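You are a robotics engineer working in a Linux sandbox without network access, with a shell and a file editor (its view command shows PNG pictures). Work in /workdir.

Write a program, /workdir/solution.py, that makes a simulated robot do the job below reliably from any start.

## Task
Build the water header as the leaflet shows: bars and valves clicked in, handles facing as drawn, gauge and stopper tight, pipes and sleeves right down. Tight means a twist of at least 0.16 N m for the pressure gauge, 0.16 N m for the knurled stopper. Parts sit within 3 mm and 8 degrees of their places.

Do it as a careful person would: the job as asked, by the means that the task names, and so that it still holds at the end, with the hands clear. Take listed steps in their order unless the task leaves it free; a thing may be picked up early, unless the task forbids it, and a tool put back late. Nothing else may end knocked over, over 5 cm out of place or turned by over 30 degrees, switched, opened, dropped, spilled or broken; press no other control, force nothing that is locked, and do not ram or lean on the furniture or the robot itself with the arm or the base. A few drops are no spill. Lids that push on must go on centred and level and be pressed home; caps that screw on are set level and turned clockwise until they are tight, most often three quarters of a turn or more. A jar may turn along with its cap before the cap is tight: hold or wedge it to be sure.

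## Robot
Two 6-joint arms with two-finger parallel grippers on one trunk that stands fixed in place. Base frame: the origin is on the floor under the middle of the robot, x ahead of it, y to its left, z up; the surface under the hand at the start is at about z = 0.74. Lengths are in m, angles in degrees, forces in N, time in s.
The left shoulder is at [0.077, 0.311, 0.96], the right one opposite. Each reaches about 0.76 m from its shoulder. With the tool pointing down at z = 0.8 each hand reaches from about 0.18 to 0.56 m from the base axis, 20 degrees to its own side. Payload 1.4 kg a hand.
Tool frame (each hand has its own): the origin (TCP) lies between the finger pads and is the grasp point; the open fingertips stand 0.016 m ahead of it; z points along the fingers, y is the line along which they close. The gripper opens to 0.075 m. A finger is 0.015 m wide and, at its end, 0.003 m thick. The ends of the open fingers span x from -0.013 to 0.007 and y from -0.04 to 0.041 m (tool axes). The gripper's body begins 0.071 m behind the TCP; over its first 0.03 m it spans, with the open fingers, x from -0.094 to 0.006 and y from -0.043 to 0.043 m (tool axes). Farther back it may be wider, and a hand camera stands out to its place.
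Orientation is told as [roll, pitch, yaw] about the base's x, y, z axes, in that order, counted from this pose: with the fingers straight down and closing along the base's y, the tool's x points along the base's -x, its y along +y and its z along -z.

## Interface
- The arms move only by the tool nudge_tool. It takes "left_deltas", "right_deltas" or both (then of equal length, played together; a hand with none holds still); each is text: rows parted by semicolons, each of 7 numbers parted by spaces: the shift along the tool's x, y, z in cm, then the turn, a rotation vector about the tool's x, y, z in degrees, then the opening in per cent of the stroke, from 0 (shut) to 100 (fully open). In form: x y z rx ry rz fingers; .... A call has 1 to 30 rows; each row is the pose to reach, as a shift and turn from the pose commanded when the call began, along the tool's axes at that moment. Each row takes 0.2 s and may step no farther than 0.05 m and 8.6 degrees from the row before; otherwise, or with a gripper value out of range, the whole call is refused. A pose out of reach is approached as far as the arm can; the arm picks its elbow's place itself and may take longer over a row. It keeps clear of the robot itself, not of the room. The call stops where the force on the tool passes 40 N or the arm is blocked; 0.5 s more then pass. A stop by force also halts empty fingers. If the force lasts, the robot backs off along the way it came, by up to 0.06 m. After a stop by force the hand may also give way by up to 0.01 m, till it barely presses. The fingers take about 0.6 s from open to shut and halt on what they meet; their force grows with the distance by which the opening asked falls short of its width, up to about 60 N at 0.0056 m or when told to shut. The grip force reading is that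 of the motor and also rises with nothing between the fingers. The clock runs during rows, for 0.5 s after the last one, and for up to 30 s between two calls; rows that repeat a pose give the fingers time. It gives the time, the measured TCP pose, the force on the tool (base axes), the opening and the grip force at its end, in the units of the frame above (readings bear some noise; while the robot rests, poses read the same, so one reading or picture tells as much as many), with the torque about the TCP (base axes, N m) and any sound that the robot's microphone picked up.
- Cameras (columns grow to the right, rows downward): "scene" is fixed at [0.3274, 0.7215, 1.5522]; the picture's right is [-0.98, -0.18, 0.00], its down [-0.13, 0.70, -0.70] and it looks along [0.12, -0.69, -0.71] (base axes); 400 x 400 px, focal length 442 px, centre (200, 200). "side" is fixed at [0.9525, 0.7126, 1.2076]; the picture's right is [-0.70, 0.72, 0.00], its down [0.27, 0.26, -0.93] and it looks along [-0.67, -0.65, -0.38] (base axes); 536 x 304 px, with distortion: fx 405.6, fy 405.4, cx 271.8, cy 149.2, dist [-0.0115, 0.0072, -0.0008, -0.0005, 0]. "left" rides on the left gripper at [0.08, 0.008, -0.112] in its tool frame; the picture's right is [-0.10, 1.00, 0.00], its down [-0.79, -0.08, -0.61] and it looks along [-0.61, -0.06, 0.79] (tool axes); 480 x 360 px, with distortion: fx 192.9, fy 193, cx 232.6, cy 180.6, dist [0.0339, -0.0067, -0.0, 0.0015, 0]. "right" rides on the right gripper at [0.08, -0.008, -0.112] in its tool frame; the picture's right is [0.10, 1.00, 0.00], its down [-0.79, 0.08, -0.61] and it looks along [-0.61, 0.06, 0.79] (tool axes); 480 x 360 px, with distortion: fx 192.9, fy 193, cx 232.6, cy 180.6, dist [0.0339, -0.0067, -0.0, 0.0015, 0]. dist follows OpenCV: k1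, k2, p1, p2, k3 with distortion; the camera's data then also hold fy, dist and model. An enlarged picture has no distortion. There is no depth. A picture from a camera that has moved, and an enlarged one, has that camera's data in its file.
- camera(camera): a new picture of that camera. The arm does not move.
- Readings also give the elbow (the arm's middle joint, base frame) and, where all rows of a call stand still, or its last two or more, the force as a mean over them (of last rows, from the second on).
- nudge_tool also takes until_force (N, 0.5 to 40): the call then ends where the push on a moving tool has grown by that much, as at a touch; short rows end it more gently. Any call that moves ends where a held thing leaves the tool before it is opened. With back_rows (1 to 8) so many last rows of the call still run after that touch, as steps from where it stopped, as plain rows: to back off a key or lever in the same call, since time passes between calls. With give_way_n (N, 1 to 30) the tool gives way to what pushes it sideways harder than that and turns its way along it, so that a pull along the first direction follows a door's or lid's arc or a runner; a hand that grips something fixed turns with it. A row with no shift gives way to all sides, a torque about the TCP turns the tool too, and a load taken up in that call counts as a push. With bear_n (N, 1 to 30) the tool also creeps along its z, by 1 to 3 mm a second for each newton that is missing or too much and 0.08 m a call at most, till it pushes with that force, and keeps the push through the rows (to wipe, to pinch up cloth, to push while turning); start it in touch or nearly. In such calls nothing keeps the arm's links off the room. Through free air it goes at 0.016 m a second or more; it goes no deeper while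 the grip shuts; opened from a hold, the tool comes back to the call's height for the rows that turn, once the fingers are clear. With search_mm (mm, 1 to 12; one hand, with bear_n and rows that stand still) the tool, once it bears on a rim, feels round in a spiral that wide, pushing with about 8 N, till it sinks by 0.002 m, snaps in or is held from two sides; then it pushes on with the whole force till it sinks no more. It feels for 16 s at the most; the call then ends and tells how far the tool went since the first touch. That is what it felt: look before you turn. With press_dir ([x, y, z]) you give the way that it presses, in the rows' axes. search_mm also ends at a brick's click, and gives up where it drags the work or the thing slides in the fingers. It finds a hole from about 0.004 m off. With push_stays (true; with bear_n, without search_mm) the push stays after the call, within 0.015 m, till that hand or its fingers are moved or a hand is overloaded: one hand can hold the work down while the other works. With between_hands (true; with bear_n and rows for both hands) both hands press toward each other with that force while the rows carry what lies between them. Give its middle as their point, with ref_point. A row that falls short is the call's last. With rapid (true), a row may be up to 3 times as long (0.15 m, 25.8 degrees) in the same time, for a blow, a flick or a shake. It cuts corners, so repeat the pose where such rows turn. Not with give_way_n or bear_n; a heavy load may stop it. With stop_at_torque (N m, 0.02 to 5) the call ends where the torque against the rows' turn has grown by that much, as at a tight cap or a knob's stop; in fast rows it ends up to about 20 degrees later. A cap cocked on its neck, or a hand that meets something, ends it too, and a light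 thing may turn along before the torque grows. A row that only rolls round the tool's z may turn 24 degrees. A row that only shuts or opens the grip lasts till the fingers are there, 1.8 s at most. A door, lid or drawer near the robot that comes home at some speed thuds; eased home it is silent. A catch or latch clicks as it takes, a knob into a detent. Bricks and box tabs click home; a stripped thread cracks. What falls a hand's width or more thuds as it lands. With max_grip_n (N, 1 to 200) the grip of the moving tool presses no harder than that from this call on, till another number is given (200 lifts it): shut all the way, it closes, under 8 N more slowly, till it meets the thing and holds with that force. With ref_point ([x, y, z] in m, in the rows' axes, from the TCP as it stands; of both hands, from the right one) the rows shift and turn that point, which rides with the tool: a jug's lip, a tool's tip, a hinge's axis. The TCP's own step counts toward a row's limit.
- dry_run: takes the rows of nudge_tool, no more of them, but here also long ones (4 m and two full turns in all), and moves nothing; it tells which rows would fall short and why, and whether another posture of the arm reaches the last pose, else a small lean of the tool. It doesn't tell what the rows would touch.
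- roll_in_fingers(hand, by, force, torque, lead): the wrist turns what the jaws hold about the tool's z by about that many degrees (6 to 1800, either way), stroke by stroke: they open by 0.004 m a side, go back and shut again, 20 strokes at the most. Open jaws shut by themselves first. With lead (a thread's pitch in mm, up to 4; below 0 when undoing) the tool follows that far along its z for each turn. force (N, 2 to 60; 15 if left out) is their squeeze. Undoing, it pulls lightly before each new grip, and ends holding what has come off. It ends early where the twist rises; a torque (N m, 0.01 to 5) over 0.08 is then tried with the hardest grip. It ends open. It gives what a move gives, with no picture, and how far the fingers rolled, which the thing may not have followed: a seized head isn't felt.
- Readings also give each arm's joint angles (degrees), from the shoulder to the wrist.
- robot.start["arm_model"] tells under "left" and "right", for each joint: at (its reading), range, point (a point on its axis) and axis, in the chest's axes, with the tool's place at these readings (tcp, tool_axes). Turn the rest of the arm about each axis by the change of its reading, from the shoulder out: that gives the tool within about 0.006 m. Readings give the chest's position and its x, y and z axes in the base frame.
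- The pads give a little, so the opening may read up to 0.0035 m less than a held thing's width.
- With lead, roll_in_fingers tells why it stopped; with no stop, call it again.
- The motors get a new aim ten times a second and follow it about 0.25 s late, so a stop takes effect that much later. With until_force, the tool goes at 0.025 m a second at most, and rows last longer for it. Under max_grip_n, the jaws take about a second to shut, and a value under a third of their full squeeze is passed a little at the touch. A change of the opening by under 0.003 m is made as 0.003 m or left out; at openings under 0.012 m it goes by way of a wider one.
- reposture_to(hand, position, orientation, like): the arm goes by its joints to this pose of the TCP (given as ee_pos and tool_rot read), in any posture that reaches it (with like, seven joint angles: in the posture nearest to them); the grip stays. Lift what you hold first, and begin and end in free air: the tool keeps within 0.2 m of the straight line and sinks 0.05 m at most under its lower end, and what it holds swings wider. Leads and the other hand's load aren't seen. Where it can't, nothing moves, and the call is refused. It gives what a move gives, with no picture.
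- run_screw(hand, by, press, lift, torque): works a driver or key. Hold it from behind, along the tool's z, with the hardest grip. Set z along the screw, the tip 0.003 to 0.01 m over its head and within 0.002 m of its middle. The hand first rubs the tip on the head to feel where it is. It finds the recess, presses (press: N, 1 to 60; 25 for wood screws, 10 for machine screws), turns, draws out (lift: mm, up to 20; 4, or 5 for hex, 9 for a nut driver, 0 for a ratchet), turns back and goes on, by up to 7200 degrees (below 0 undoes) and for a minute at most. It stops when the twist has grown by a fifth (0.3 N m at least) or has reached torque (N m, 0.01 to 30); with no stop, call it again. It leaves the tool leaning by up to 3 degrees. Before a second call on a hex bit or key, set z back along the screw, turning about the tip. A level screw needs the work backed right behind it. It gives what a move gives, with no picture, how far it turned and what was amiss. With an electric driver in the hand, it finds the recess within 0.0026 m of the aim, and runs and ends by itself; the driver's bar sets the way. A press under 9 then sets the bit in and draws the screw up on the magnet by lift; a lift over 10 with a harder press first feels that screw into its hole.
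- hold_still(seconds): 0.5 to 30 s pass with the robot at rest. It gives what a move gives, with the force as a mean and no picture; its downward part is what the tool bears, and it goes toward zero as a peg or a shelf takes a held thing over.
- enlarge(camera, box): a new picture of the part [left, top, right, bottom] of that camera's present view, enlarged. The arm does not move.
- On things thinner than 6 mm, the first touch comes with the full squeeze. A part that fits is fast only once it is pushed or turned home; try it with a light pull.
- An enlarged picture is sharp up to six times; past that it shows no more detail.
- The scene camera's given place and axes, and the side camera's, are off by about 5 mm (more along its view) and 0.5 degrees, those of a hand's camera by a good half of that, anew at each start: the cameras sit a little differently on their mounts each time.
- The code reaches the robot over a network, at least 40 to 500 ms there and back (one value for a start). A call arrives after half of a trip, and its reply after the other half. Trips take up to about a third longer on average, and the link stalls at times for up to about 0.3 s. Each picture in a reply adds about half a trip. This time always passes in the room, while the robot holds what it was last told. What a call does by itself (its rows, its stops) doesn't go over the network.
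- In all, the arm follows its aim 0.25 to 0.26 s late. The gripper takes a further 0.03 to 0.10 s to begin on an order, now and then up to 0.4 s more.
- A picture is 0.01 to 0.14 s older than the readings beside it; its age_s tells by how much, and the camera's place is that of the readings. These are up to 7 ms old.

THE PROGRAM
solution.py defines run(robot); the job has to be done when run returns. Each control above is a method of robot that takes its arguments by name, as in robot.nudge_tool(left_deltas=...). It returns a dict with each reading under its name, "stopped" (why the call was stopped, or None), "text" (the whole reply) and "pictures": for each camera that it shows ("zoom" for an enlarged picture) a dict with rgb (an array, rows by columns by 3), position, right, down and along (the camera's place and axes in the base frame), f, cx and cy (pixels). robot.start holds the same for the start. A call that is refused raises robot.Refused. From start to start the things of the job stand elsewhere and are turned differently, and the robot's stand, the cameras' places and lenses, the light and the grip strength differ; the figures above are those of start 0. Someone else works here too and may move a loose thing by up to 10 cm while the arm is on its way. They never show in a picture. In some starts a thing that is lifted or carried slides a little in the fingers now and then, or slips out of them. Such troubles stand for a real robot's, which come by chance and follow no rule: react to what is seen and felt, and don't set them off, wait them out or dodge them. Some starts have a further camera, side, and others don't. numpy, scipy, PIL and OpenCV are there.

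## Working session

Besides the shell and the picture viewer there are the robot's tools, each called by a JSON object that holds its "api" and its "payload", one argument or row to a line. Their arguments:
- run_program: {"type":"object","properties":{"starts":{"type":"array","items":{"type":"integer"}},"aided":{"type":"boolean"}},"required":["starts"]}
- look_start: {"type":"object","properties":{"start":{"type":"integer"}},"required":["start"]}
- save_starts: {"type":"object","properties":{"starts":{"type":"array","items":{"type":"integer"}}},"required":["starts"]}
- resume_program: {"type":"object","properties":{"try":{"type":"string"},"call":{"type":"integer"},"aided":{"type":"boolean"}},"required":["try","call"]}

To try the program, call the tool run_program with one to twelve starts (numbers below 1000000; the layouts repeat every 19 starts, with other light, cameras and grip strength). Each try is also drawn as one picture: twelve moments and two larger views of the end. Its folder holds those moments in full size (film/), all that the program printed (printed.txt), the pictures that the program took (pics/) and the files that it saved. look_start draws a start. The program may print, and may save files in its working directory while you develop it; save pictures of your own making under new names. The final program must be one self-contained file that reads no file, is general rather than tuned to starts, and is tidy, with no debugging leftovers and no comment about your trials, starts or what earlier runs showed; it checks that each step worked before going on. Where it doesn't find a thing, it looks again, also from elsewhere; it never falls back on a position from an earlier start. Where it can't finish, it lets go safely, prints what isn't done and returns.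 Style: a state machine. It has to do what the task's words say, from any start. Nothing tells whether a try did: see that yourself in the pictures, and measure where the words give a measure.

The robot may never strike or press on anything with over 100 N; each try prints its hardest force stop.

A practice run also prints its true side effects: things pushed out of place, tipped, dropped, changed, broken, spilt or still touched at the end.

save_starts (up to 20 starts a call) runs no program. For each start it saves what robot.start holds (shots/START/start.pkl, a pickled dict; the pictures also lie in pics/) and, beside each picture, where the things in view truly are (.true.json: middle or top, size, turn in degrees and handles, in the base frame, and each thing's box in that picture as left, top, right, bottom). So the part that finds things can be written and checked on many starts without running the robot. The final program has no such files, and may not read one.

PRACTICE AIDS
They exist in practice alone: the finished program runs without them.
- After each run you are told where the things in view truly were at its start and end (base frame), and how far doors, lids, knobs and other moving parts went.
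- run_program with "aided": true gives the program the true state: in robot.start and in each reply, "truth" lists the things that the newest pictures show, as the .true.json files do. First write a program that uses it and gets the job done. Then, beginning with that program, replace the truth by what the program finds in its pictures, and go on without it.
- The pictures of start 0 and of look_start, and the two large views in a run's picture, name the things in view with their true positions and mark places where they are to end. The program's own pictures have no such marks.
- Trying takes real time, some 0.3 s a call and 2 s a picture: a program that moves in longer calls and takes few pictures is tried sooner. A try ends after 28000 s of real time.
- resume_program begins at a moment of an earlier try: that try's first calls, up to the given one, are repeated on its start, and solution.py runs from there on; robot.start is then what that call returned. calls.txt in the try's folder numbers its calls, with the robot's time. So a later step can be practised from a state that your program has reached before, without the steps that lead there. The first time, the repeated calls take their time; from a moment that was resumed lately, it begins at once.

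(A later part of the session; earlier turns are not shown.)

```bash
cd /workdir; cat src/40_plan.py src/42_kinds.py
```

```text
# ---------------------------------------------------------------- ways

def clearances(arm, frames, opening, scene, load=None, margin=0.0):
    """For each tool frame, the least room between the arm and the scene (30 mm at most); bulky parts keep a margin."""
    out = [np.zeros(0)]
    for start in range(0, len(frames), 200):
        points, radii = arm.probes(frames[start:start + 200], opening, load)
        wide = radii > 10 * MM
        out.append(np.minimum((scene.distance(points[:, wide], 0.075 + margin) - radii[wide]).min(1) - margin,
                              (scene.distance(points[:, ~wide], 0.034) - radii[~wide]).min(1)))
    return np.minimum(np.concatenate(out), 0.03)


class Router:
    """Finds a path of joint readings that keeps an arm and its load clear of a scene."""

    ROOM = 22 * MM

    def __init__(self, arm, scene):
        self.arm, self.scene, self.load = arm, scene, arm.load()
        self.opening = max(arm.width, arm.opening)

    def room(self, path):
        return clearances(self.arm, self.arm.model.frame(path), self.opening, self.scene, self.load)

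    def raised(self, q, height, way=Z):
        """The farthest of a few poses straight above q, or along another way, that is within reach."""
        frames = shifted(self.arm.model.frame(q), np.outer([1, 0.7, 0.4], height * way))
        return next((p for p in self.arm.model.joints(frames) if slack(p) > 2 * DEG), q)

    def leg(self, a, b):
        frames = tool_frame(self.arm.hand, np.linspace(a, b, 9))
        steps = difference(frames[1:], frames[:-1])
        length = np.maximum(norm(steps[:, :3]), 0.3 * norm(steps[:, 3:])).sum()
        return np.linspace(a, b, int(length / 0.011) + 2)[1:]

    def candidates(self, start, goal):
        yield []
        for first, second in ((0.04, 0.04), (0.09, 0.04), (0.04, 0.09), (0.1, 0.1), (0.17, 0.17)):
            yield [self.raised(start, first), self.raised(goal, second)]
        for i in range(50):
            ends = [self.raised(q, RNG.uniform(0.02, 0.12), blend(pose(Z), pose(-frame[:3, 2]), RNG.random())[:3, 3])
                    for q, frame in ((start, self.arm.frame), (goal, self.arm.model.frame(goal)))]
            middle = np.mean(ends, 0) - np.array([0, 15, 0, 0, 0, 0]) * DEG + RNG.normal(size=6) * (8 + i / 2) * DEG
            if slack(middle) > 3 * DEG:
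                yield [ends[0], middle, ends[1]]

    def route(self, start, goal):
        ends = self.room(np.array([start, goal]))
        best, least = None, 12 * MM
        for stops in self.candidates(start, goal):
            stops = [start] + stops + [goal]
            path = np.vstack([self.leg(a, b) for a, b in zip(stops, stops[1:])])
            index = np.arange(len(path))
            needed = np.minimum(self.ROOM, np.minimum(ends[0] + 2 * MM * index, ends[1] + 2 * MM * index[::-1]) - MM)
            room = self.room(path)
            lack = (needed - room).max()
            if lack < least and (room > np.minimum(needed, 8 * MM) - 2 * MM).all():
                best, least = self.thinned(path, room), lack
            if least <= 0:
                break
        return best

    @staticmethod
    def thinned(path, room):
        """Fewer, longer rows where there is room; short ones near things and at the end."""
        chosen = [len(path) - 1]
        while chosen[-1] > 0:
            near = room[max(chosen[-1] - 6, 0):chosen[-1] + 4].min()
            chosen.append(max(chosen[-1] - int(np.clip(near / (7 * MM), 1, min(4, len(chosen)))), 0))
        return path[chosen[::-1]]


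# ---------------------------------------------------------------- the parts and how they are held

BACK_OFF, LIFT, SAG = 35 * MM, 40 * MM, 9 * MM
SPINS = spun(np.arange(24) * 15 * DEG)


@dataclass(frozen=True)
class Fitting:
    """How a part goes into its seat.

    depth: from the mouth to home; play: how far it may be off at the mouth;
    levers: how much its turns about x, y and z count toward that; pushes: the forces to try.
    """
    depth: float
    play: float
    levers: tuple
    pushes: tuple = ()
    threaded: bool = False


@dataclass
class Kind:
    """A kind of part.

    holds: the places to grip, as rows of y, z, width, opening and depth in the fingers (mm), and a cost;
    they are round, but those at z = 0 are the top and the bottom of a bar;
    lean: how far from upright it may be let go and still right itself.
    """
    shape: Shape
    count: int
    weight: float
    squeeze: float
    holds: tuple
    lean: float
    fitting: Fitting

    @cached_property
    def grips(self):
        """Tool frames in the part's frame that touch it with the pads alone, with their widths, openings and costs."""
        scene, found = Scene([Body("", self.shape, pose())]), []
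        tilts = np.arange(-125, 126, 5) if self.shape.round else np.r_[-120:20:10, 20:60:5, 60:121:10]
        spins = SPINS[:1] if self.shape.round else SPINS
        flats = pose(axes=turn(np.outer([-1, 1], np.pi / 2 * Y)))[:, None] @ SPINS[6::12]
        for y, z, width, opening, depth, cost in np.array(self.holds) * [MM, MM, MM, MM, MM, 1]:
            frames = leaning(0 * Z, 0.0, tilts * DEG) @ pose([4 * MM - depth / 4, 0, -depth])
            frames = shifted((spins if z else flats).reshape(-1, 1, 4, 4) @ frames, [0, y, z]).reshape(-1, 4, 4)
            shut, ajar, wide = (scene.distance(carry(frames, hand_probes(gap)[:, :3])).min(1)
                                for gap in (width + MM, width + 8 * MM, opening))
            costs = cost + np.clip(1 - np.minimum(ajar, wide) / (3 * MM), 0, 1)
            keep = np.minimum(shut, wide) > 0
            found.append((frames[keep], np.full(keep.sum(), width), np.full(keep.sum(), opening), costs[keep]))
        return tuple(map(np.concatenate, zip(*found)))

    @cached_property
    def twins(self):
        """The frames, told in the part's own, in which it fills the same room; upside down ones come last."""
        if self.shape.reversible:
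            return np.concatenate([SPINS, turned(SPINS, np.pi * Y, self.shape.middle)])
        return SPINS if self.shape.round else SPINS[:1]


CLIP = Fitting(18.5 * MM, 0.8 * MM, (0.02, 0.012, 0.09), (14, 22, 28, 34, 40))
THREAD = Fitting(10 * MM, 0.5 * MM, (0.015, 0.015, 0.002), threaded=True)
PORT = Fitting(12.8 * MM, 0.5 * MM, (0.012, 0.012, 0.008), (10, 18, 24, 30, 36))
BARB = Fitting(19.8 * MM, 0.6 * MM, (0.012, 0.012, 0.002), (8, 14, 20, 26, 32))
SLIDE = Fitting(79.7 * MM, 0.28 * MM, (0.005, 0.005, 0.002))
COLD_HOLDS = ((-15, 25, 24.1, 40, 9, 0), (35, 25, 24.1, 40, 9, 0.7), (10, 0, 28, 44, 14, 0.5), (-45, 0, 28, 44, 9, 2))
HOT_HOLDS = ((10, 25, 24.1, 40, 9, 0), (60, 25, 24.1, 40, 9, 3), (-20, 0, 28, 44, 9, 0.5))
VALVE_HOLDS = ((0, 41, 23.8, 39, 3, 0), (0, 43, 23.8, 39, 9, 0.5), (0, 60, 11.2, 27, 9, 1.5), (0, 58, 11.2, 22, 12, 3),
               (0, 5, 15.8, 29, 11.5, 2), (0, 45, 23.8, 35, 12, 3))
PIPE_HOLDS = ((0, 40, 15.8, 32, 0, 0), (0, 62, 15.8, 32, 3, 0.3), (0, 62, 15.8, 27, 12, 2.5))
GAUGE_HOLDS = ((0, 32, 47.1, 62, 4, 0), (0, 33, 47.1, 62, 9, 0.5))
STOPPER_HOLDS = ((0, 24, 29.2, 45, 6, 0), (0, 24, 29.2, 45, 10, 0.5), (0, 22.5, 29.2, 41, 12, 2.5))
SLEEVE_HOLDS = ((0, 12, 19.1, 34, 10, 0), (0, 9, 19.1, 34, 11.5, 0.5), (0, 8, 19.1, 30, 12.5, 2.5))
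KINDS = {"cold bar": Kind(BARS[BLUE], 1, 4.4, 200, COLD_HOLDS, 20 * DEG, CLIP),
         "hot bar": Kind(BARS[RED], 1, 3.5, 200, HOT_HOLDS, 20 * DEG, CLIP),
         "blue pipe": Kind(PIPES[BLUE], 3, 0.1, 40, PIPE_HOLDS, 0, BARB),
         "red pipe": Kind(PIPES[RED], 2, 0.1, 40, PIPE_HOLDS, 0, BARB),
         "blue valve": Kind(VALVES[BLUE], 3, 0.8, 200, VALVE_HOLDS, 0, PORT),
         "red valve": Kind(VALVES[RED], 2, 0.8, 200, VALVE_HOLDS, 0, PORT),
         "gauge": Kind(GAUGE, 1, 0.8, 45, GAUGE_HOLDS, 0, THREAD),
         "stopper": Kind(STOPPER, 1, 0.5, 45, STOPPER_HOLDS, 0, THREAD),
         "sleeve": Kind(SLEEVE, 5, 0.1, 25, SLEEVE_HOLDS, 22 * DEG, SLIDE)}


class Seat:
    """A place for a part, on the board or on the part in another seat; stage is its step in the leaflet."""

    def __init__(self, name, stage, base, place):
        self.name, self.stage, self.base, self.place = name, stage, base, pose(np.array(place) * MM)
        self.fitting, self.part, self.failures = KINDS[name].fitting, None, 0
        self.fast = self.done = False

    @property
    def carrier(self):
        return self.base.part if isinstance(self.base, Seat) else self.base

    @property
    def ready(self):
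        return not isinstance(self.base, Seat) or self.base.done

    @property
    def home(self):
        return self.carrier.frame @ self.place

    def sunk(self, depth):
        """The frame of a part that has gone so far into the mouth."""
        return self.home @ pose((self.fitting.depth - depth) * Z)

    def target(self, part, depth):
        """Where a part should be when it is so far in; a round one may keep its spin."""
        return self.sunk(depth) @ spun(self.spin(part.frame) * part.shape.round)

    def depth(self, part):
        return -carry(inverse(self.sunk(0)), part.frame[:3, 3])[2]

    def aside(self, part):
        return norm(carry(inverse(self.home), part.frame[:3, 3])[:2])

    def spin(self, frame):
        """How far a frame is turned about the seat's axis."""
        axes = self.home[:3, :3].T @ frame[:3, :3]
        return np.arctan2(axes[1, 0] - axes[0, 1], axes[0, 0] + axes[1, 1])

    def entered(self, part):
        return self.depth(part) > 3 * MM and self.aside(part) < 2.5 * MM

    @property
    def filled(self):
        """Whether its part is seen to be right down, upright and facing as it should."""
        part = self.part
        return (self.entered(part) and self.depth(part) > self.fitting.depth - 1.6 * MM
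                and angle_between(part.frame[:3, 2], Z) < 6.5 * DEG
                and (part.shape.round or abs(self.spin(part.frame)) < 5.5 * DEG))


def leaflet(board):
    """The seats in the order of the leaflet's steps; within a step the rear row comes first."""
    seats = []
    for colour, bar, plug, hue in ((RED, "hot bar", "stopper", "red"), (BLUE, "cold bar", "gauge", "blue")):
        clips = Seat(bar, 1, board, (BAR_ROW[colour], 0, BAR_SEAT[colour] + 13.5))
        seats += [clips, Seat(plug, 2, clips, (0, 30 - BAR_HALF[colour], 18))]
        for y in port_places(colour):
            port = Seat(hue + " valve", 3, clips, (0, y, 15))
            barb = Seat(hue + " pipe", 4, port, (0, 0, 47.4))
            seats += [port, barb, Seat("sleeve", 5, barb, (0, 0, 0))]
    return sorted(seats, key=lambda seat: seat.stage)


@dataclass
class Move:
    """An arm takes a part, thought of as being at the frame start, by a grip, and brings it to the frame end.

    stand is the frame in which the part comes to rest on the bench; it is None if the move ends in the seat.
    """
    cost: float
    arm: Arm
    part: Body
    start: np.ndarray
    grip: np.ndarray
    width: float
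    opening: float
    end: np.ndarray
    stand: np.ndarray
    column: int


class Spot:
    """Frames at which a part may be taken or let go, and what that costs for each arm and grip."""

    def __init__(self, planner, frames, extra=0.0, stand=None, exact=False):
        self.planner, self.frames, self.extra, self.stand = planner, frames, extra, stand
        self.assess(exact)

    def assess(self, exact):
        self.exact, self.table = exact, self.planner.costs(self.frames, exact)
        self.giving = (self.table + np.reshape(self.extra, (-1, 1))).min(0)
        self.taking = self.table[:len(self.planner.kind.twins[:len(SPINS)])].min(0)

    def frame(self, column):
        return self.frames[(self.table[:, column] + self.extra).argmin()]


class Planner:
    """Chooses the arms, the grips and the stopovers on the bench that take a part to its seat."""

    STOPOVER = 4.0

    def __init__(self, cell, part, shunned):
        self.cell, self.part, self.kind, self.shunned = cell, part, KINDS[part.name], shunned
        self.scene, self.turning = Scene([body for body in cell.things if body is not part]), False

    def costs(self, frames, exact):
        """For each frame of the part, the cost of each arm's grips; unless exact, only the bench is in the way."""
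        grips, _, openings, costs = self.kind.grips
        table = np.full((len(frames), len(self.cell.arms), len(grips)), np.inf)
        for opening in np.unique(openings):
            rows, columns = np.nonzero((frames[:, 2, :3] @ grips[:, :3, 2].T < -0.25) & (openings == opening))
            tools, probes = frames[rows] @ grips[columns], hand_probes(opening)
            above = (tools[:, 2, :3] @ probes[:, :3].T - probes[:, 3]).min(1) + tools[:, 2, 3] - BENCH_Z
            for i, arm in enumerate(self.cell.arms):
                some = np.nonzero(above > 0)[0]
                cost = self.grip_costs(arm, tools[some], above[some], opening if exact else None)
                table[rows[some], i, columns[some]] = cost + costs[columns[some]]
        return table.reshape(len(frames), -1)

    def grip_costs(self, arm, tools, room, opening):
        q = arm.model.joints(tools)
        free = slack(q)
        if opening:
            backed, margin = tools @ pose(-BACK_OFF * Z), SAG * self.turning
            for frames in (backed, shifted(tools, LIFT * Z)):
                free = np.minimum(free, slack(arm.model.joints(frames)) + 2 * DEG)
            for frames, allowance in ((tools, 0), (backed, 3 * MM)):
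                some = (free > 5 * DEG) & (room > 0)
                room[some] = np.minimum(room[some], clearances(arm, frames[some], opening, self.scene, None, margin) - allowance)
        cost = (4 * np.clip(1 - room / (9 * MM), 0, 1) ** 2 + 4 * np.clip(1 - free / (25 * DEG), 0, 1) ** 2
                + (1 + tools[:, 2, 2]) + 0.3 * abs(q[:, 4:]).sum(1))
        for other, tool in self.shunned:
            if other is arm and len(tools):
                gaps = difference(tools, tool)
                cost += 3 * (norm(gaps[:, :3]) < 0.03) * np.clip(1 - norm(gaps[:, 3:]) / (30 * DEG), 0, 1)
        return np.where((free > 5 * DEG) & (room > 0), cost, np.inf)

    def stations(self, posture, leans):
        """Free places on the bench before the board where the part can rest in a posture, and be let go with leans."""
        shape, twins, spots = self.kind.shape, self.kind.twins[:len(SPINS)], []
        axes = np.concatenate([pose(axes=posture) @ twins @ pose(axes=turn(lean * Y)) for lean in leans])
        axes = shifted(axes, np.outer(-carry(axes, shape.hull)[..., 2].min(1), Z))
        extra = np.repeat(1.0 * np.array(leans, bool), len(twins))
        for place in self.cell.front_places():
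            for spin in SPINS[:1] if shape.round and posture[2, 2] > 0.9 else SPINS[::2]:
                frames = shifted(spin @ axes, place)
                points = carry(frames[0], shape.skin(8 * MM)) * [1, 1, 0] + (BENCH_Z + 0.02) * Z
                if within(points, self.cell.region()).all() and self.scene.distance(points).min() > 0.019:
                    spots.append(Spot(self, frames, extra, frames[0]))
        return spots

    def stopovers(self, frame):
        """The stations for the part when upright and, if it is lying at a frame, when it lies like that."""
        lean, postures = self.kind.lean, self.kind.shape.postures
        present = postures[(postures[:, 2] @ frame[2, :3]).argmax()]
        return (self.stations(np.eye(3), (0, lean, -lean) if lean else (0,))
                + (self.stations(present, (0,)) if present[2, 2] < 0.9 else []))

    def goal(self, seat, depth):
        """The spot at which the hand has the part so deep in its seat; it counts double, as the work is done there."""
        self.turning = seat.fitting.threaded
        spot = Spot(self, seat.sunk(depth) @ self.kind.twins[:len(SPINS)], exact=True)
        if self.turning:
            spot.table = np.mean([np.roll(spot.table, i, 0) for i in range(-1, 4)], 0)
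        spot.table, self.turning = 2 * spot.table, False
        spot.giving = spot.table.min(0)
        return spot

    def move(self, seat):
        """The first move on the cheapest way to a seat, or to the bench if there is none; None if there is no way."""
        start = Spot(self, self.part.frame @ self.kind.twins, exact=True)
        taking = start.table.min(0)
        ends = [] if seat is None else [self.goal(seat, 8 * MM if seat.fitting is SLIDE else seat.fitting.depth)]
        direct = min([(taking + end.giving).min() for end in ends], default=np.inf)
        spots = self.stopovers(self.part.frame) if direct > self.STOPOVER + 3 and np.isfinite(taking).any() else []
        while True:
            cost, column, way = self.cheapest(taking, spots, ends or spots)
            if not np.isfinite(cost):
                return None
            if all(spot.exact for spot in way):
                break
            for spot in way:
                if not spot.exact:
                    spot.assess(True)
        return self.made(cost, column, start.frame(column), way[0])

    def made(self, cost, column, start, spot):
        grips, widths, openings, _ = self.kind.grips
        side, index = divmod(column, len(grips))
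        return Move(cost, self.cell.arms[side], self.part, start, grips[index], widths[index], openings[index],
                    spot.frame(column), spot.stand, column)

    def regrip(self, seat):
        """A move that takes hold of a part that is in its seat but not home; None if there is none."""
        goal = self.goal(seat, seat.depth(self.part))
        column, twins = goal.giving.argmin(), self.part.frame @ self.kind.twins[:len(SPINS)]
        start = twins[norm(difference(twins, goal.frame(column))[:, 3:]).argmin()]
        return self.made(goal.giving[column], column, start, goal) if np.isfinite(goal.giving[column]) else None

    def retreat(self, move):
        """A move that is under way, changed to end at a free place on the bench, or else where it began."""
        spots = sorted(self.stopovers(move.start), key=lambda spot: spot.giving[move.column])[:6]
        for spot in spots:
            spot.assess(True)
        spots = [spot for spot in spots if np.isfinite(spot.giving[move.column])]
        if not spots:
            return replace(move, end=move.start, stand=move.start)
        return self.made(move.cost, move.column, move.start, min(spots, key=lambda spot: spot.giving[move.column]))

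    def cheapest(self, taking, spots, ends):
        """The cost, the first grip and the spots of the cheapest way with three stopovers at most."""
        if not ends:
            return np.inf, 0, []
        table = np.array([end.giving for end in ends])
        ahead, ways = table.min(0), [[ends[i]] for i in table.argmin(0)]
        takings, givings = np.array([spot.taking for spot in spots]), np.array([spot.giving for spot in spots])
        for _ in range(3 if spots else 0):
            onward = takings + ahead
            table = givings + onward.min(1)[:, None] + self.STOPOVER
            nexts, better = onward.argmin(1), table.min(0) < ahead
            ways = [[spots[i]] + ways[nexts[i]] if gain else way for i, gain, way in zip(table.argmin(0), better, ways)]
            ahead = np.minimum(ahead, table.min(0))
        column = (taking + ahead).argmin()
        return (taking + ahead)[column], column, ways[column]
```

```bash
cd /workdir; cat src/45_cell.py src/50_chart.py
```

```text
# ---------------------------------------------------------------- moving and looking

class Setback(Exception):
    """A step went wrong in a way that a new attempt may mend."""


class Cell:
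    """The robot's two arms, and what is known of the things round them."""

    def __init__(self, robot):
        self.robot = robot
        self.arms = [Arm(hand, robot.start) for hand in HANDS]
        self.bench = Body("bench", BENCH_TOP, pose(BENCH_Z * Z))
        self.things = [self.bench, Body("trunk", TRUNK, pose())]
        self.stopped, self.text, self.clicked = None, "", False

    def other(self, arm):
        return self.arms[arm is self.arms[0]]

    def obstacles(self, arm, without=(), with_other=True):
        bodies = [b for b in self.things if b is not arm.held and b not in without]
        return Scene(bodies + (self.other(arm).bodies if with_other else []))

    # ---- moving

    def call(self, control, **arguments):
        reply = getattr(self.robot, control)(**arguments)
        for arm in self.arms:
            arm.read(reply)
        self.stopped, self.text = reply["stopped"], reply["text"]
        self.clicked |= any(line.startswith("heard") and "snap" in line for line in self.text.splitlines())

    def command(self, arm, poses, **options):
        """Plays commanded poses. After a stop the arms' aims aren't known."""
        if arm.astray:
            self.regain_aim(arm)
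        poses = arm.paced(poses)
        for start in range(0, len(poses), 30):
            part = poses[start:start + 30]
            self.call("nudge_tool", **{arm.hand + "_deltas": arm.rows(part)}, **options)
            arm.sent = part[-1]
            if self.stopped or "out of reach" in self.text:
                self.stopped = self.stopped or "out of reach"
                for each in self.arms:
                    each.sent, each.astray = each.reading, True
                return

    def strive(self, arm, aims, **options):
        """Plays aims for the joints."""
        self.command(arm, tool_frame(arm.hand, np.clip(aims, LOWEST - 2 * DEG * np.eye(6)[2], HIGHEST)), **options)

    def follow(self, arm, path, free=True, **options):
        """Moves along a path of joint readings; free tells that nothing is touched at its end."""
        aims, start = arm.aims(path), arm.q
        self.strive(arm, np.vstack([aims, aims[-1]]), **options)
        if free and not self.stopped:
            arm.learn_lag(aims[-1], start if len(path) < 4 else path[-4])

    def glide(self, arm, *frames, step=12 * MM, **options):
        """Moves the true hand in straight lines through frames."""
        path, last = [], arm.frame
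        for frame in frames:
            gap = difference(frame, last)
            count = int(max(norm(gap[:3]), 0.2 * norm(gap[3:])) / step) + 1
            path.extend(blend(last, frame, np.arange(1, count + 1) / count))
            last = frame
        self.follow(arm, arm.model.joints(np.array(path)), **options)

    def tap(self, arm, step):
        """Moves sticking joints by small steps: a short pulse breaks each one loose."""
        def pulse(angles):
            return TAP_GAIN * (np.maximum(angles, 0) / DEG) ** 0.75 * DEG

        way, start, rest = np.sign(step), arm.q, arm.rest()
        cells = (step > 0).astype(int), np.arange(6)
        peak = rest + way * (arm.sticking[cells] + pulse(abs(step)))
        rows = [peak, rest + step]
        if step[0]:
            peak[0] = rest[0] + step[0] + way[0] * arm.sticking[cells][0]
            rows[1:1] = [np.r_[peak[0], rows[1][1:]]] * 2
        self.strive(arm, np.array(rows))
        gone = way * (arm.q - start)
        lack = 0.4 * (pulse(abs(step)) - pulse(gone)) + 0.05 * DEG * (gone < 0.3 * abs(step))
        arm.sticking[cells] += abs(way) * np.clip(lack, -0.25 * DEG, 0.25 * DEG)
        arm.sticking = np.clip(arm.sticking, 0.4 * STICKING, 1.5 * STICKING + 0.5 * DEG)
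        slip = (arm.q - start) * (1 - abs(way)) * [0, 1, 1, 1, 0.5, 0.5]
        arm.lag -= np.clip(slip, -0.3 * DEG, 0.3 * DEG) * (abs(slip) > 0.15 * DEG)
        arm.lag = np.clip(arm.lag, np.outer([-1.8, 0.2], DRAG), np.outer([-0.2, 1.8], DRAG))

    def steer(self, arm, spot, target, weights, tolerance, sinking=False, taps=4):
        """Taps until a frame that rides on the tool is at a target, or will land on it; tells if it was so already."""
        slants = tolerance / weights[3:]
        for done in range(taps):
            error, slope, drop = arm.miss(spot, target, sinking)
            error[3:] -= np.clip(error[3:], -slants, slants)
            if sinking and not 0.45 * DEG < drop < 2.7 * DEG:
                self.swing(arm, drop - 1.2 * DEG)
            elif norm(error * weights) > tolerance * (0.8 if done else 1):
                self.tap(arm, arm.correction(error * weights, slope * weights, (0, 3, 4, 5) + (() if sinking else (1,))))
            else:
                return not done
        return False

    def swing(self, arm, angle):
        """Lowers or raises the hand by the shoulder alone, which leaves the other joints stuck where they are."""
        step = np.sign(angle) * np.eye(6)[1]
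        if abs(angle) < 1.6 * DEG:
            self.tap(arm, abs(angle) * step)
        else:
            aim = arm.rest() + step * max(abs(angle) + DRAG[1], arm.sticking[int(angle > 0), 1] + 0.9 * DEG)
            self.strive(arm, np.array([aim, aim]))

    def shove(self, arm, frame, force, runway=None):
        """Aims the joints so far beyond a frame of the hand that its load is pushed down with a force for a moment.

        A little force aside is added where the soft wrist would else be bent too far.
        Along a runway, on which the load could slide, the aim stays a little behind.
        """
        q = arm.model.joints(frame)
        levers = arm.levers(q, inverse(arm.grasp)[:3, 3])
        forces = np.vstack([share * circle(24) - Z for share in np.arange(0, 0.45, 0.05)])
        strains = force * forces @ levers.T / STIFFNESS
        if runway is not None:
            along = levers @ runway
            strains -= np.outer(strains @ along + 2 * MM, along / STIFFNESS / (along ** 2 / STIFFNESS).sum())
        strain = strains[(np.maximum(abs(strains[:, 3:]).max(1), 7 * DEG) + DEG * norm(forces[:, :2])).argmin()]
        rest = q + arm.lag.mean(0)
        peak = rest + strain + DRAG * np.clip(strain / (2 * DEG), -1, 1)
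        self.strive(arm, np.array([(rest + peak) / 2, peak, peak, peak, rest]))

    def relax(self, arm):
        self.strive(arm, np.array([arm.rest()] * 2))

    def grip(self, arm, opening, force=200):
        arm.opening = opening
        self.command(arm, [arm.sent], max_grip_n=force)

    def regain_aim(self, arm):
        """Gives the arm an absolute aim where it stands."""
        aim, arm.astray = arm.reading, False
        euler = Rotation.from_matrix(aim[:3, :3] @ DOWN).as_euler("xyz", degrees=True)
        with suppress(self.robot.Refused):
            self.call("reposture_to", hand=arm.hand, position=aim[:3, 3].tolist(), orientation=euler.tolist(),
                      like=arm.angles.tolist())
            arm.sent = aim

    def travel(self, arm, frame):
        """Moves the hand to a frame by a way that keeps clear of everything."""
        path = Router(arm, self.obstacles(arm)).route(arm.q, arm.model.joints(frame))
        if path is None:
            raise Setback("no free way for the %s arm" % arm.hand)
        self.follow(arm, path)
        if self.stopped:
            raise Setback("the %s arm was stopped on its way" % arm.hand)

    def park(self, arm):
        side = np.sign(SHOULDER[arm.hand][1])
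        frame = leaning(np.array([0.27, side * 0.44, 1.0]), side * 25 * DEG, 0.0)
        if norm(difference(frame, arm.frame)[:3]) > 0.04:
            self.travel(arm, frame)

    def park_both(self):
        """Parks both arms; if the first is hemmed in, the second makes way."""
        with suppress(Setback):
            self.park(self.arms[0])
        for arm in reversed(self.arms):
            self.park(arm)

    # ---- looking

    def viewpoint(self, arm, point, through, eyes, span, ghosts=()):
        """A frame of the hand whose camera sees a point from another side than some eyes, through nothing but some bodies."""
        count, scene, others = 4000, self.obstacles(arm), Scene(self.other(arm).bodies + list(ghosts))
        frames = leaning(0 * Z, RNG.uniform(-np.pi, np.pi, count), RNG.uniform(0, 88, count) * DEG)
        frames = frames @ pose(axes=turn(np.outer(RNG.normal(size=count) * 35 * DEG, Z)))
        rays = unit(np.c_[RNG.uniform(-0.35, -0.15, count), RNG.uniform(-0.3, 0.3, count), np.ones(count)])
        rays, ranges = (frames[:, :3, :3] @ rays[..., None])[..., 0], RNG.uniform(*span, count)
        frames = shifted(frames, point - rays * ranges[:, None] - carry(frames, arm.camera[:3, 3]))
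        q = arm.model.joints(frames)
        costs = ranges / 0.15 + 0.3 * abs(q[:, 4:]).sum(1) + 5 * np.clip(rays[:, 2] + 0.38, 0, 1)
        for eye in eyes:
            costs += 3 / len(eyes) * (1 - abs(np.cross(rays, unit((point - eye) * [1, 1, 0]))[:, 2]))
        order = np.argsort(costs)
        order = order[slack(q[order]) > 8 * DEG][:400]
        order = order[clearances(arm, frames[order], STROKE, others, margin=0.03) > 0.029]
        screens = self.obstacles(arm, through)
        for i in order[clearances(arm, frames[order], STROKE, scene) > 0.025]:
            eye = point - rays[i] * ranges[i]
            depths = screens.cast(eye, unit(point + 6 * MM * np.vstack([np.eye(3), -np.eye(3)]) - eye))[0]
            if (depths > ranges[i] - 0.02).sum() > 4:
                return frames[i]
        return None

    def snap(self, arm, box=None):
        if box is None:
            picture = self.robot.camera(camera=arm.hand)["pictures"][arm.hand]
        else:
            picture = self.robot.enlarge(camera=arm.hand, box=box)["pictures"]["zoom"]
        view = View(picture, arm.palm)
        if box is None:
            arm.lens = view
        view.arm, view.width, view.q = arm, arm.width, arm.q
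        self.recall(view)
        bodies = arm.bodies[:3] + ([arm.held] if arm.held else []) + self.other(arm).bodies
        view.hidden = view.mask([points for body in bodies for points in body.corners()], int(view.f / 45))
        return view

    @staticmethod
    def recall(view):
        """Thinks of an arm as standing where it stood for a view."""
        arm = view.arm
        arm.width = view.width
        arm.take(view.q)
        view.frame = arm.frame @ arm.camera
        view.adapt(arm.tint)

    def fit(self, views, searches=1, wanted=None, looseness=0.3):
        """Fits the hands and the things to views, and keeps what is learnt."""
        before = [(arm.palm.middle, arm.frame) for arm in self.arms]
        for arm in self.arms:
            arm.model.loosen(looseness)
            arm.palm.cov = arm.model.doubt(arm.q)
        for view in views:
            view.frame = view.arm.frame @ view.arm.camera
        bodies = self.things + [body for arm in self.arms for body in arm.bodies]
        fit = Fit(views, bodies, self.things if wanted is None else wanted).run(searches).commit()
        for arm, (middle, frame) in zip(self.arms, before):
            if arm.palm in fit.slots:
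                if arm.held:
                    arm.hold(arm.held)
                arm.model.learn(arm.q, np.r_[arm.palm.middle - middle, difference(arm.frame, frame)[3:]], arm.palm.cov)
                arm.arrange(arm.model.frame(arm.q))
        return fit

    def zoom(self, arm, points):
        """An enlarged picture of some points, or a plain one if they aren't in view."""
        lens = copy(arm.lens)
        lens.frame = arm.frame @ arm.camera
        return self.snap(arm, lens.box_round(points))

    def look(self, arm, searches=1):
        view = self.snap(arm)
        self.fit([view], searches)
        return view

    def calibrate_camera(self, arm, views):
        """Finds where the camera sits on the hand, from views of the fingers at several openings."""
        mount = Body("camera", CAMERA_BOX, CAMERA[arm.hand] @ pose(-CAMERA_BOX.middle), doubt(3, 4.5, 0.25, 0.25))
        for searches in (2, 0):
            for view in views:
                fingers = [Body("finger", FINGERS[side], pose(side * view.width / 2 * Y)) for side in (-1, 1)]
                view.mount, view.frame = mount, mount.frame @ pose(CAMERA_BOX.middle)
                Fit([view], fingers + [Body("palm", PALM, pose())]).run(searches).commit()
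                mount.cov = mount.cov * 1.5
                searches = 0
        arm.camera = view.frame
        return min(finger.support for finger in fingers)


# ---------------------------------------------------------------- charting the bench


class Chart(Cell):
    """Finds the things on the bench in the views of a survey."""

    def __init__(self, robot):
        super().__init__(robot)
        self.board, self.views = None, []

    def learn_tint(self, arm, views):
        """Takes the colour of the bare strip of bench before the robot."""
        strip = np.c_[RNG.uniform([0.22, -0.45], [0.36, 0.5], (900, 2)), np.full(900, BENCH_Z)]
        colours = []
        for view in views:
            pixels = view.project(strip)[0]
            columns, rows = pixels[view.shows(pixels)].astype(int).T
            colours.append(view.rgb[rows, columns])
        arm.tint = np.median(colour_features(np.vstack(colours)), 0)
        for view in views:
            view.adapt(arm.tint)

    @contextmanager
    def recalling(self, views):
        """Thinks of the arms, for a while, as standing where they stood for some views."""
        now = [(arm, arm.q, arm.width) for arm in self.arms]
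        for view in views:
            self.recall(view)
        yield
        for arm, q, arm.width in now:
            arm.take(q)

    def review(self, views, searches=1):
        for view in views:
            with self.recalling([view]):
                self.fit([view], searches)

    def trial(self, view, body):
        """How much edge a view shows of a body if the camera may shift as far as it is in doubt; nothing is kept."""
        arm, frame = view.arm, body.frame
        with self.recalling([view]):
            arm.palm.cov = arm.model.doubt(arm.q)
            Fit([view], self.things + [body] + arm.bodies, [body]).run(2)
        body.frame = frame
        return body.support ** 2 * body.seen

    def find_board(self, views):
        """Finds the board with one view of each arm; it then anchors everything else."""
        region = np.array([[0.35, -0.2], [0.7, 0.2]])
        frames = [frame for view in views for frame in Finder([view]).hunt_flat(BOARD, region)[:2]]
        boards = [Body("board", BOARD, frame, doubt(20, 0.01, 0.01, 4)) for frame in frames]
        self.board = max(boards, key=lambda board: sum(self.trial(view, board) for view in views))
        self.things.append(self.board)
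        with self.recalling(views):
            self.fit(views, 4)
        self.board.cov = None
        self.things.append(Body("rack", RACK, self.board.frame))

    def best(self, finder, name, shape, frames, cov, ground=None):
        """Fits a shape to the edges from each of some frames; gives the body that suits edges and colours best."""
        bodies = [Body(name, shape, frame, cov) for frame in frames]
        for body in bodies:
            views = sorted(finder.views, key=lambda view: -view.sight(body))[:6]
            Fit(views, self.things + [body], [body]).run(2).commit()
            self.rate(body, finder, ground)
        return max(bodies, key=lambda body: body.merit, default=None)

    def rate(self, body, finder, ground):
        """Quality tells how well a body suits the pictures; merit also counts how much of them it accounts for."""
        if body.shape.flat:
            body.merit = body.quality = finder.score(body.frame[None], body.shape.swatches)[0][0] * body.support
        else:
            total, area = finder.cover(body, self.things)
            fault = ground.fault(body.shape, body.frame) if ground else 0
            body.quality = total / (area + 300) * body.support * max(1 - fault, 0)
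            body.merit = body.quality * np.sqrt(area) * (1.15 if body.frame[2, 2] > 0.95 else 1)

    def finder(self, views):
        finder = Finder([view.still() for view in views])
        for body in self.things:
            if body.shape.crisp.any():
                finder.explain(body)
        return finder

    def region(self, low=(-9, -9), high=(9, 9)):
        """A part of the bench, given from the board's middle."""
        return self.board.frame[:2, 3] + np.clip([low, high], *BENCH_SPAN)

    def front_places(self):
        """Points on the strip of bench before the board."""
        return np.array(list(product(self.board.frame[0, 3] - [0.245, 0.2, 0.155], np.arange(-0.24, 0.25, 0.08), [BENCH_Z])))

    def find_furniture(self, views):
        """Finds the leaflet and the trays, which are turned no more than a little."""
        for name, shape, region in (("leaflet", LEAFLET, self.region((0.08, -0.25), (9, 0.25))),
                                    ("tray", FULL_PIPE_TRAY, self.region((-0.22, 0.22), (0.15, 0.48))),
                                    ("tray", PARTS_TRAY, self.region((-0.22, -0.48), (0.15, -0.22)))):
            finder = self.finder(views)
            body = self.best(finder, name, shape, finder.hunt_flat(shape, region), doubt(8, 0.01, 0.01, 3))
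            body.shape = PIPE_TRAY if shape is FULL_PIPE_TRAY else shape
            self.things.append(body)

    def missing(self, names=KINDS):
        """The names of the parts that haven't been found, one for each."""
        found = [body.name for body in self.things]
        return [name for name in names for _ in range(KINDS[name].count - found.count(name))]

    def candidates(self, finder, ground, name, region):
        """The best body of a kind at each likely place, until there are enough good ones."""
        shape, bodies = KINDS[name].shape, []
        for _, seeds in zip(range(10), finder.places(shape, region)):
            bodies.append(self.best(finder, name, shape, finder.hunt(shape, ground, seeds), doubt(2, 2, 5, 5), ground))
            good = [body for body in bodies if body.quality > 0.27]
            if len(good) and len(finder.distinct(shape, np.array([b.frame for b in good]), 9)) >= len(self.missing([name])):
                break
        return bodies

    @staticmethod
    def settle(body, ground):
        """Stands a nearly upright part right up, and lifts a small one out of the ground."""
        shape = body.shape
        if shape.reversible and body.frame[2, 2] < 0:
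            body.frame = body.frame @ KINDS[body.name].twins[-1]
        if body.frame[2, 2] > np.cos((14 if shape.reversible else 6) * DEG) and shape.size < 0.05:
            body.frame = turned(body.frame, turn_vector(turn_onto(body.frame[:3, 2], Z)), body.middle)
            body.cov = doubt(1, 0.7, 0.5, 2)
        gap = ground.gaps(shape, body.frame[None], ground.low)[0][0]
        if -5 * MM < gap < (3 * MM if shape.reversible else 0):
            body.frame = shifted(body.frame, -gap * Z)

    def find_parts(self, views, region):
        """Finds the parts that are missing: the big before the small, and the plain cases first."""
        finder, ground, names, pool = self.finder(views), Ground(self.things), list(KINDS), []
        for group, least in ((names[:2], 0.2), (names[2:4], 0.2), (names[4:], 0.17), (names, 0.13), (names, 0.09)):
            for name in dict.fromkeys(self.missing(group)):
                pool += self.candidates(finder, ground, name, region)
            while True:
                open_ones = [body for body in pool if body.quality > least and body.name in self.missing(group)]
                if not open_ones:
                    break
                chosen = max(open_ones, key=lambda body: body.merit)
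                self.settle(chosen, ground)
                self.things.append(chosen)
                finder.explain(chosen)
                pool.remove(chosen)
                for body in pool:
                    if norm(body.middle - chosen.middle) < body.shape.size + chosen.shape.size:
                        self.rate(body, finder, ground)
```

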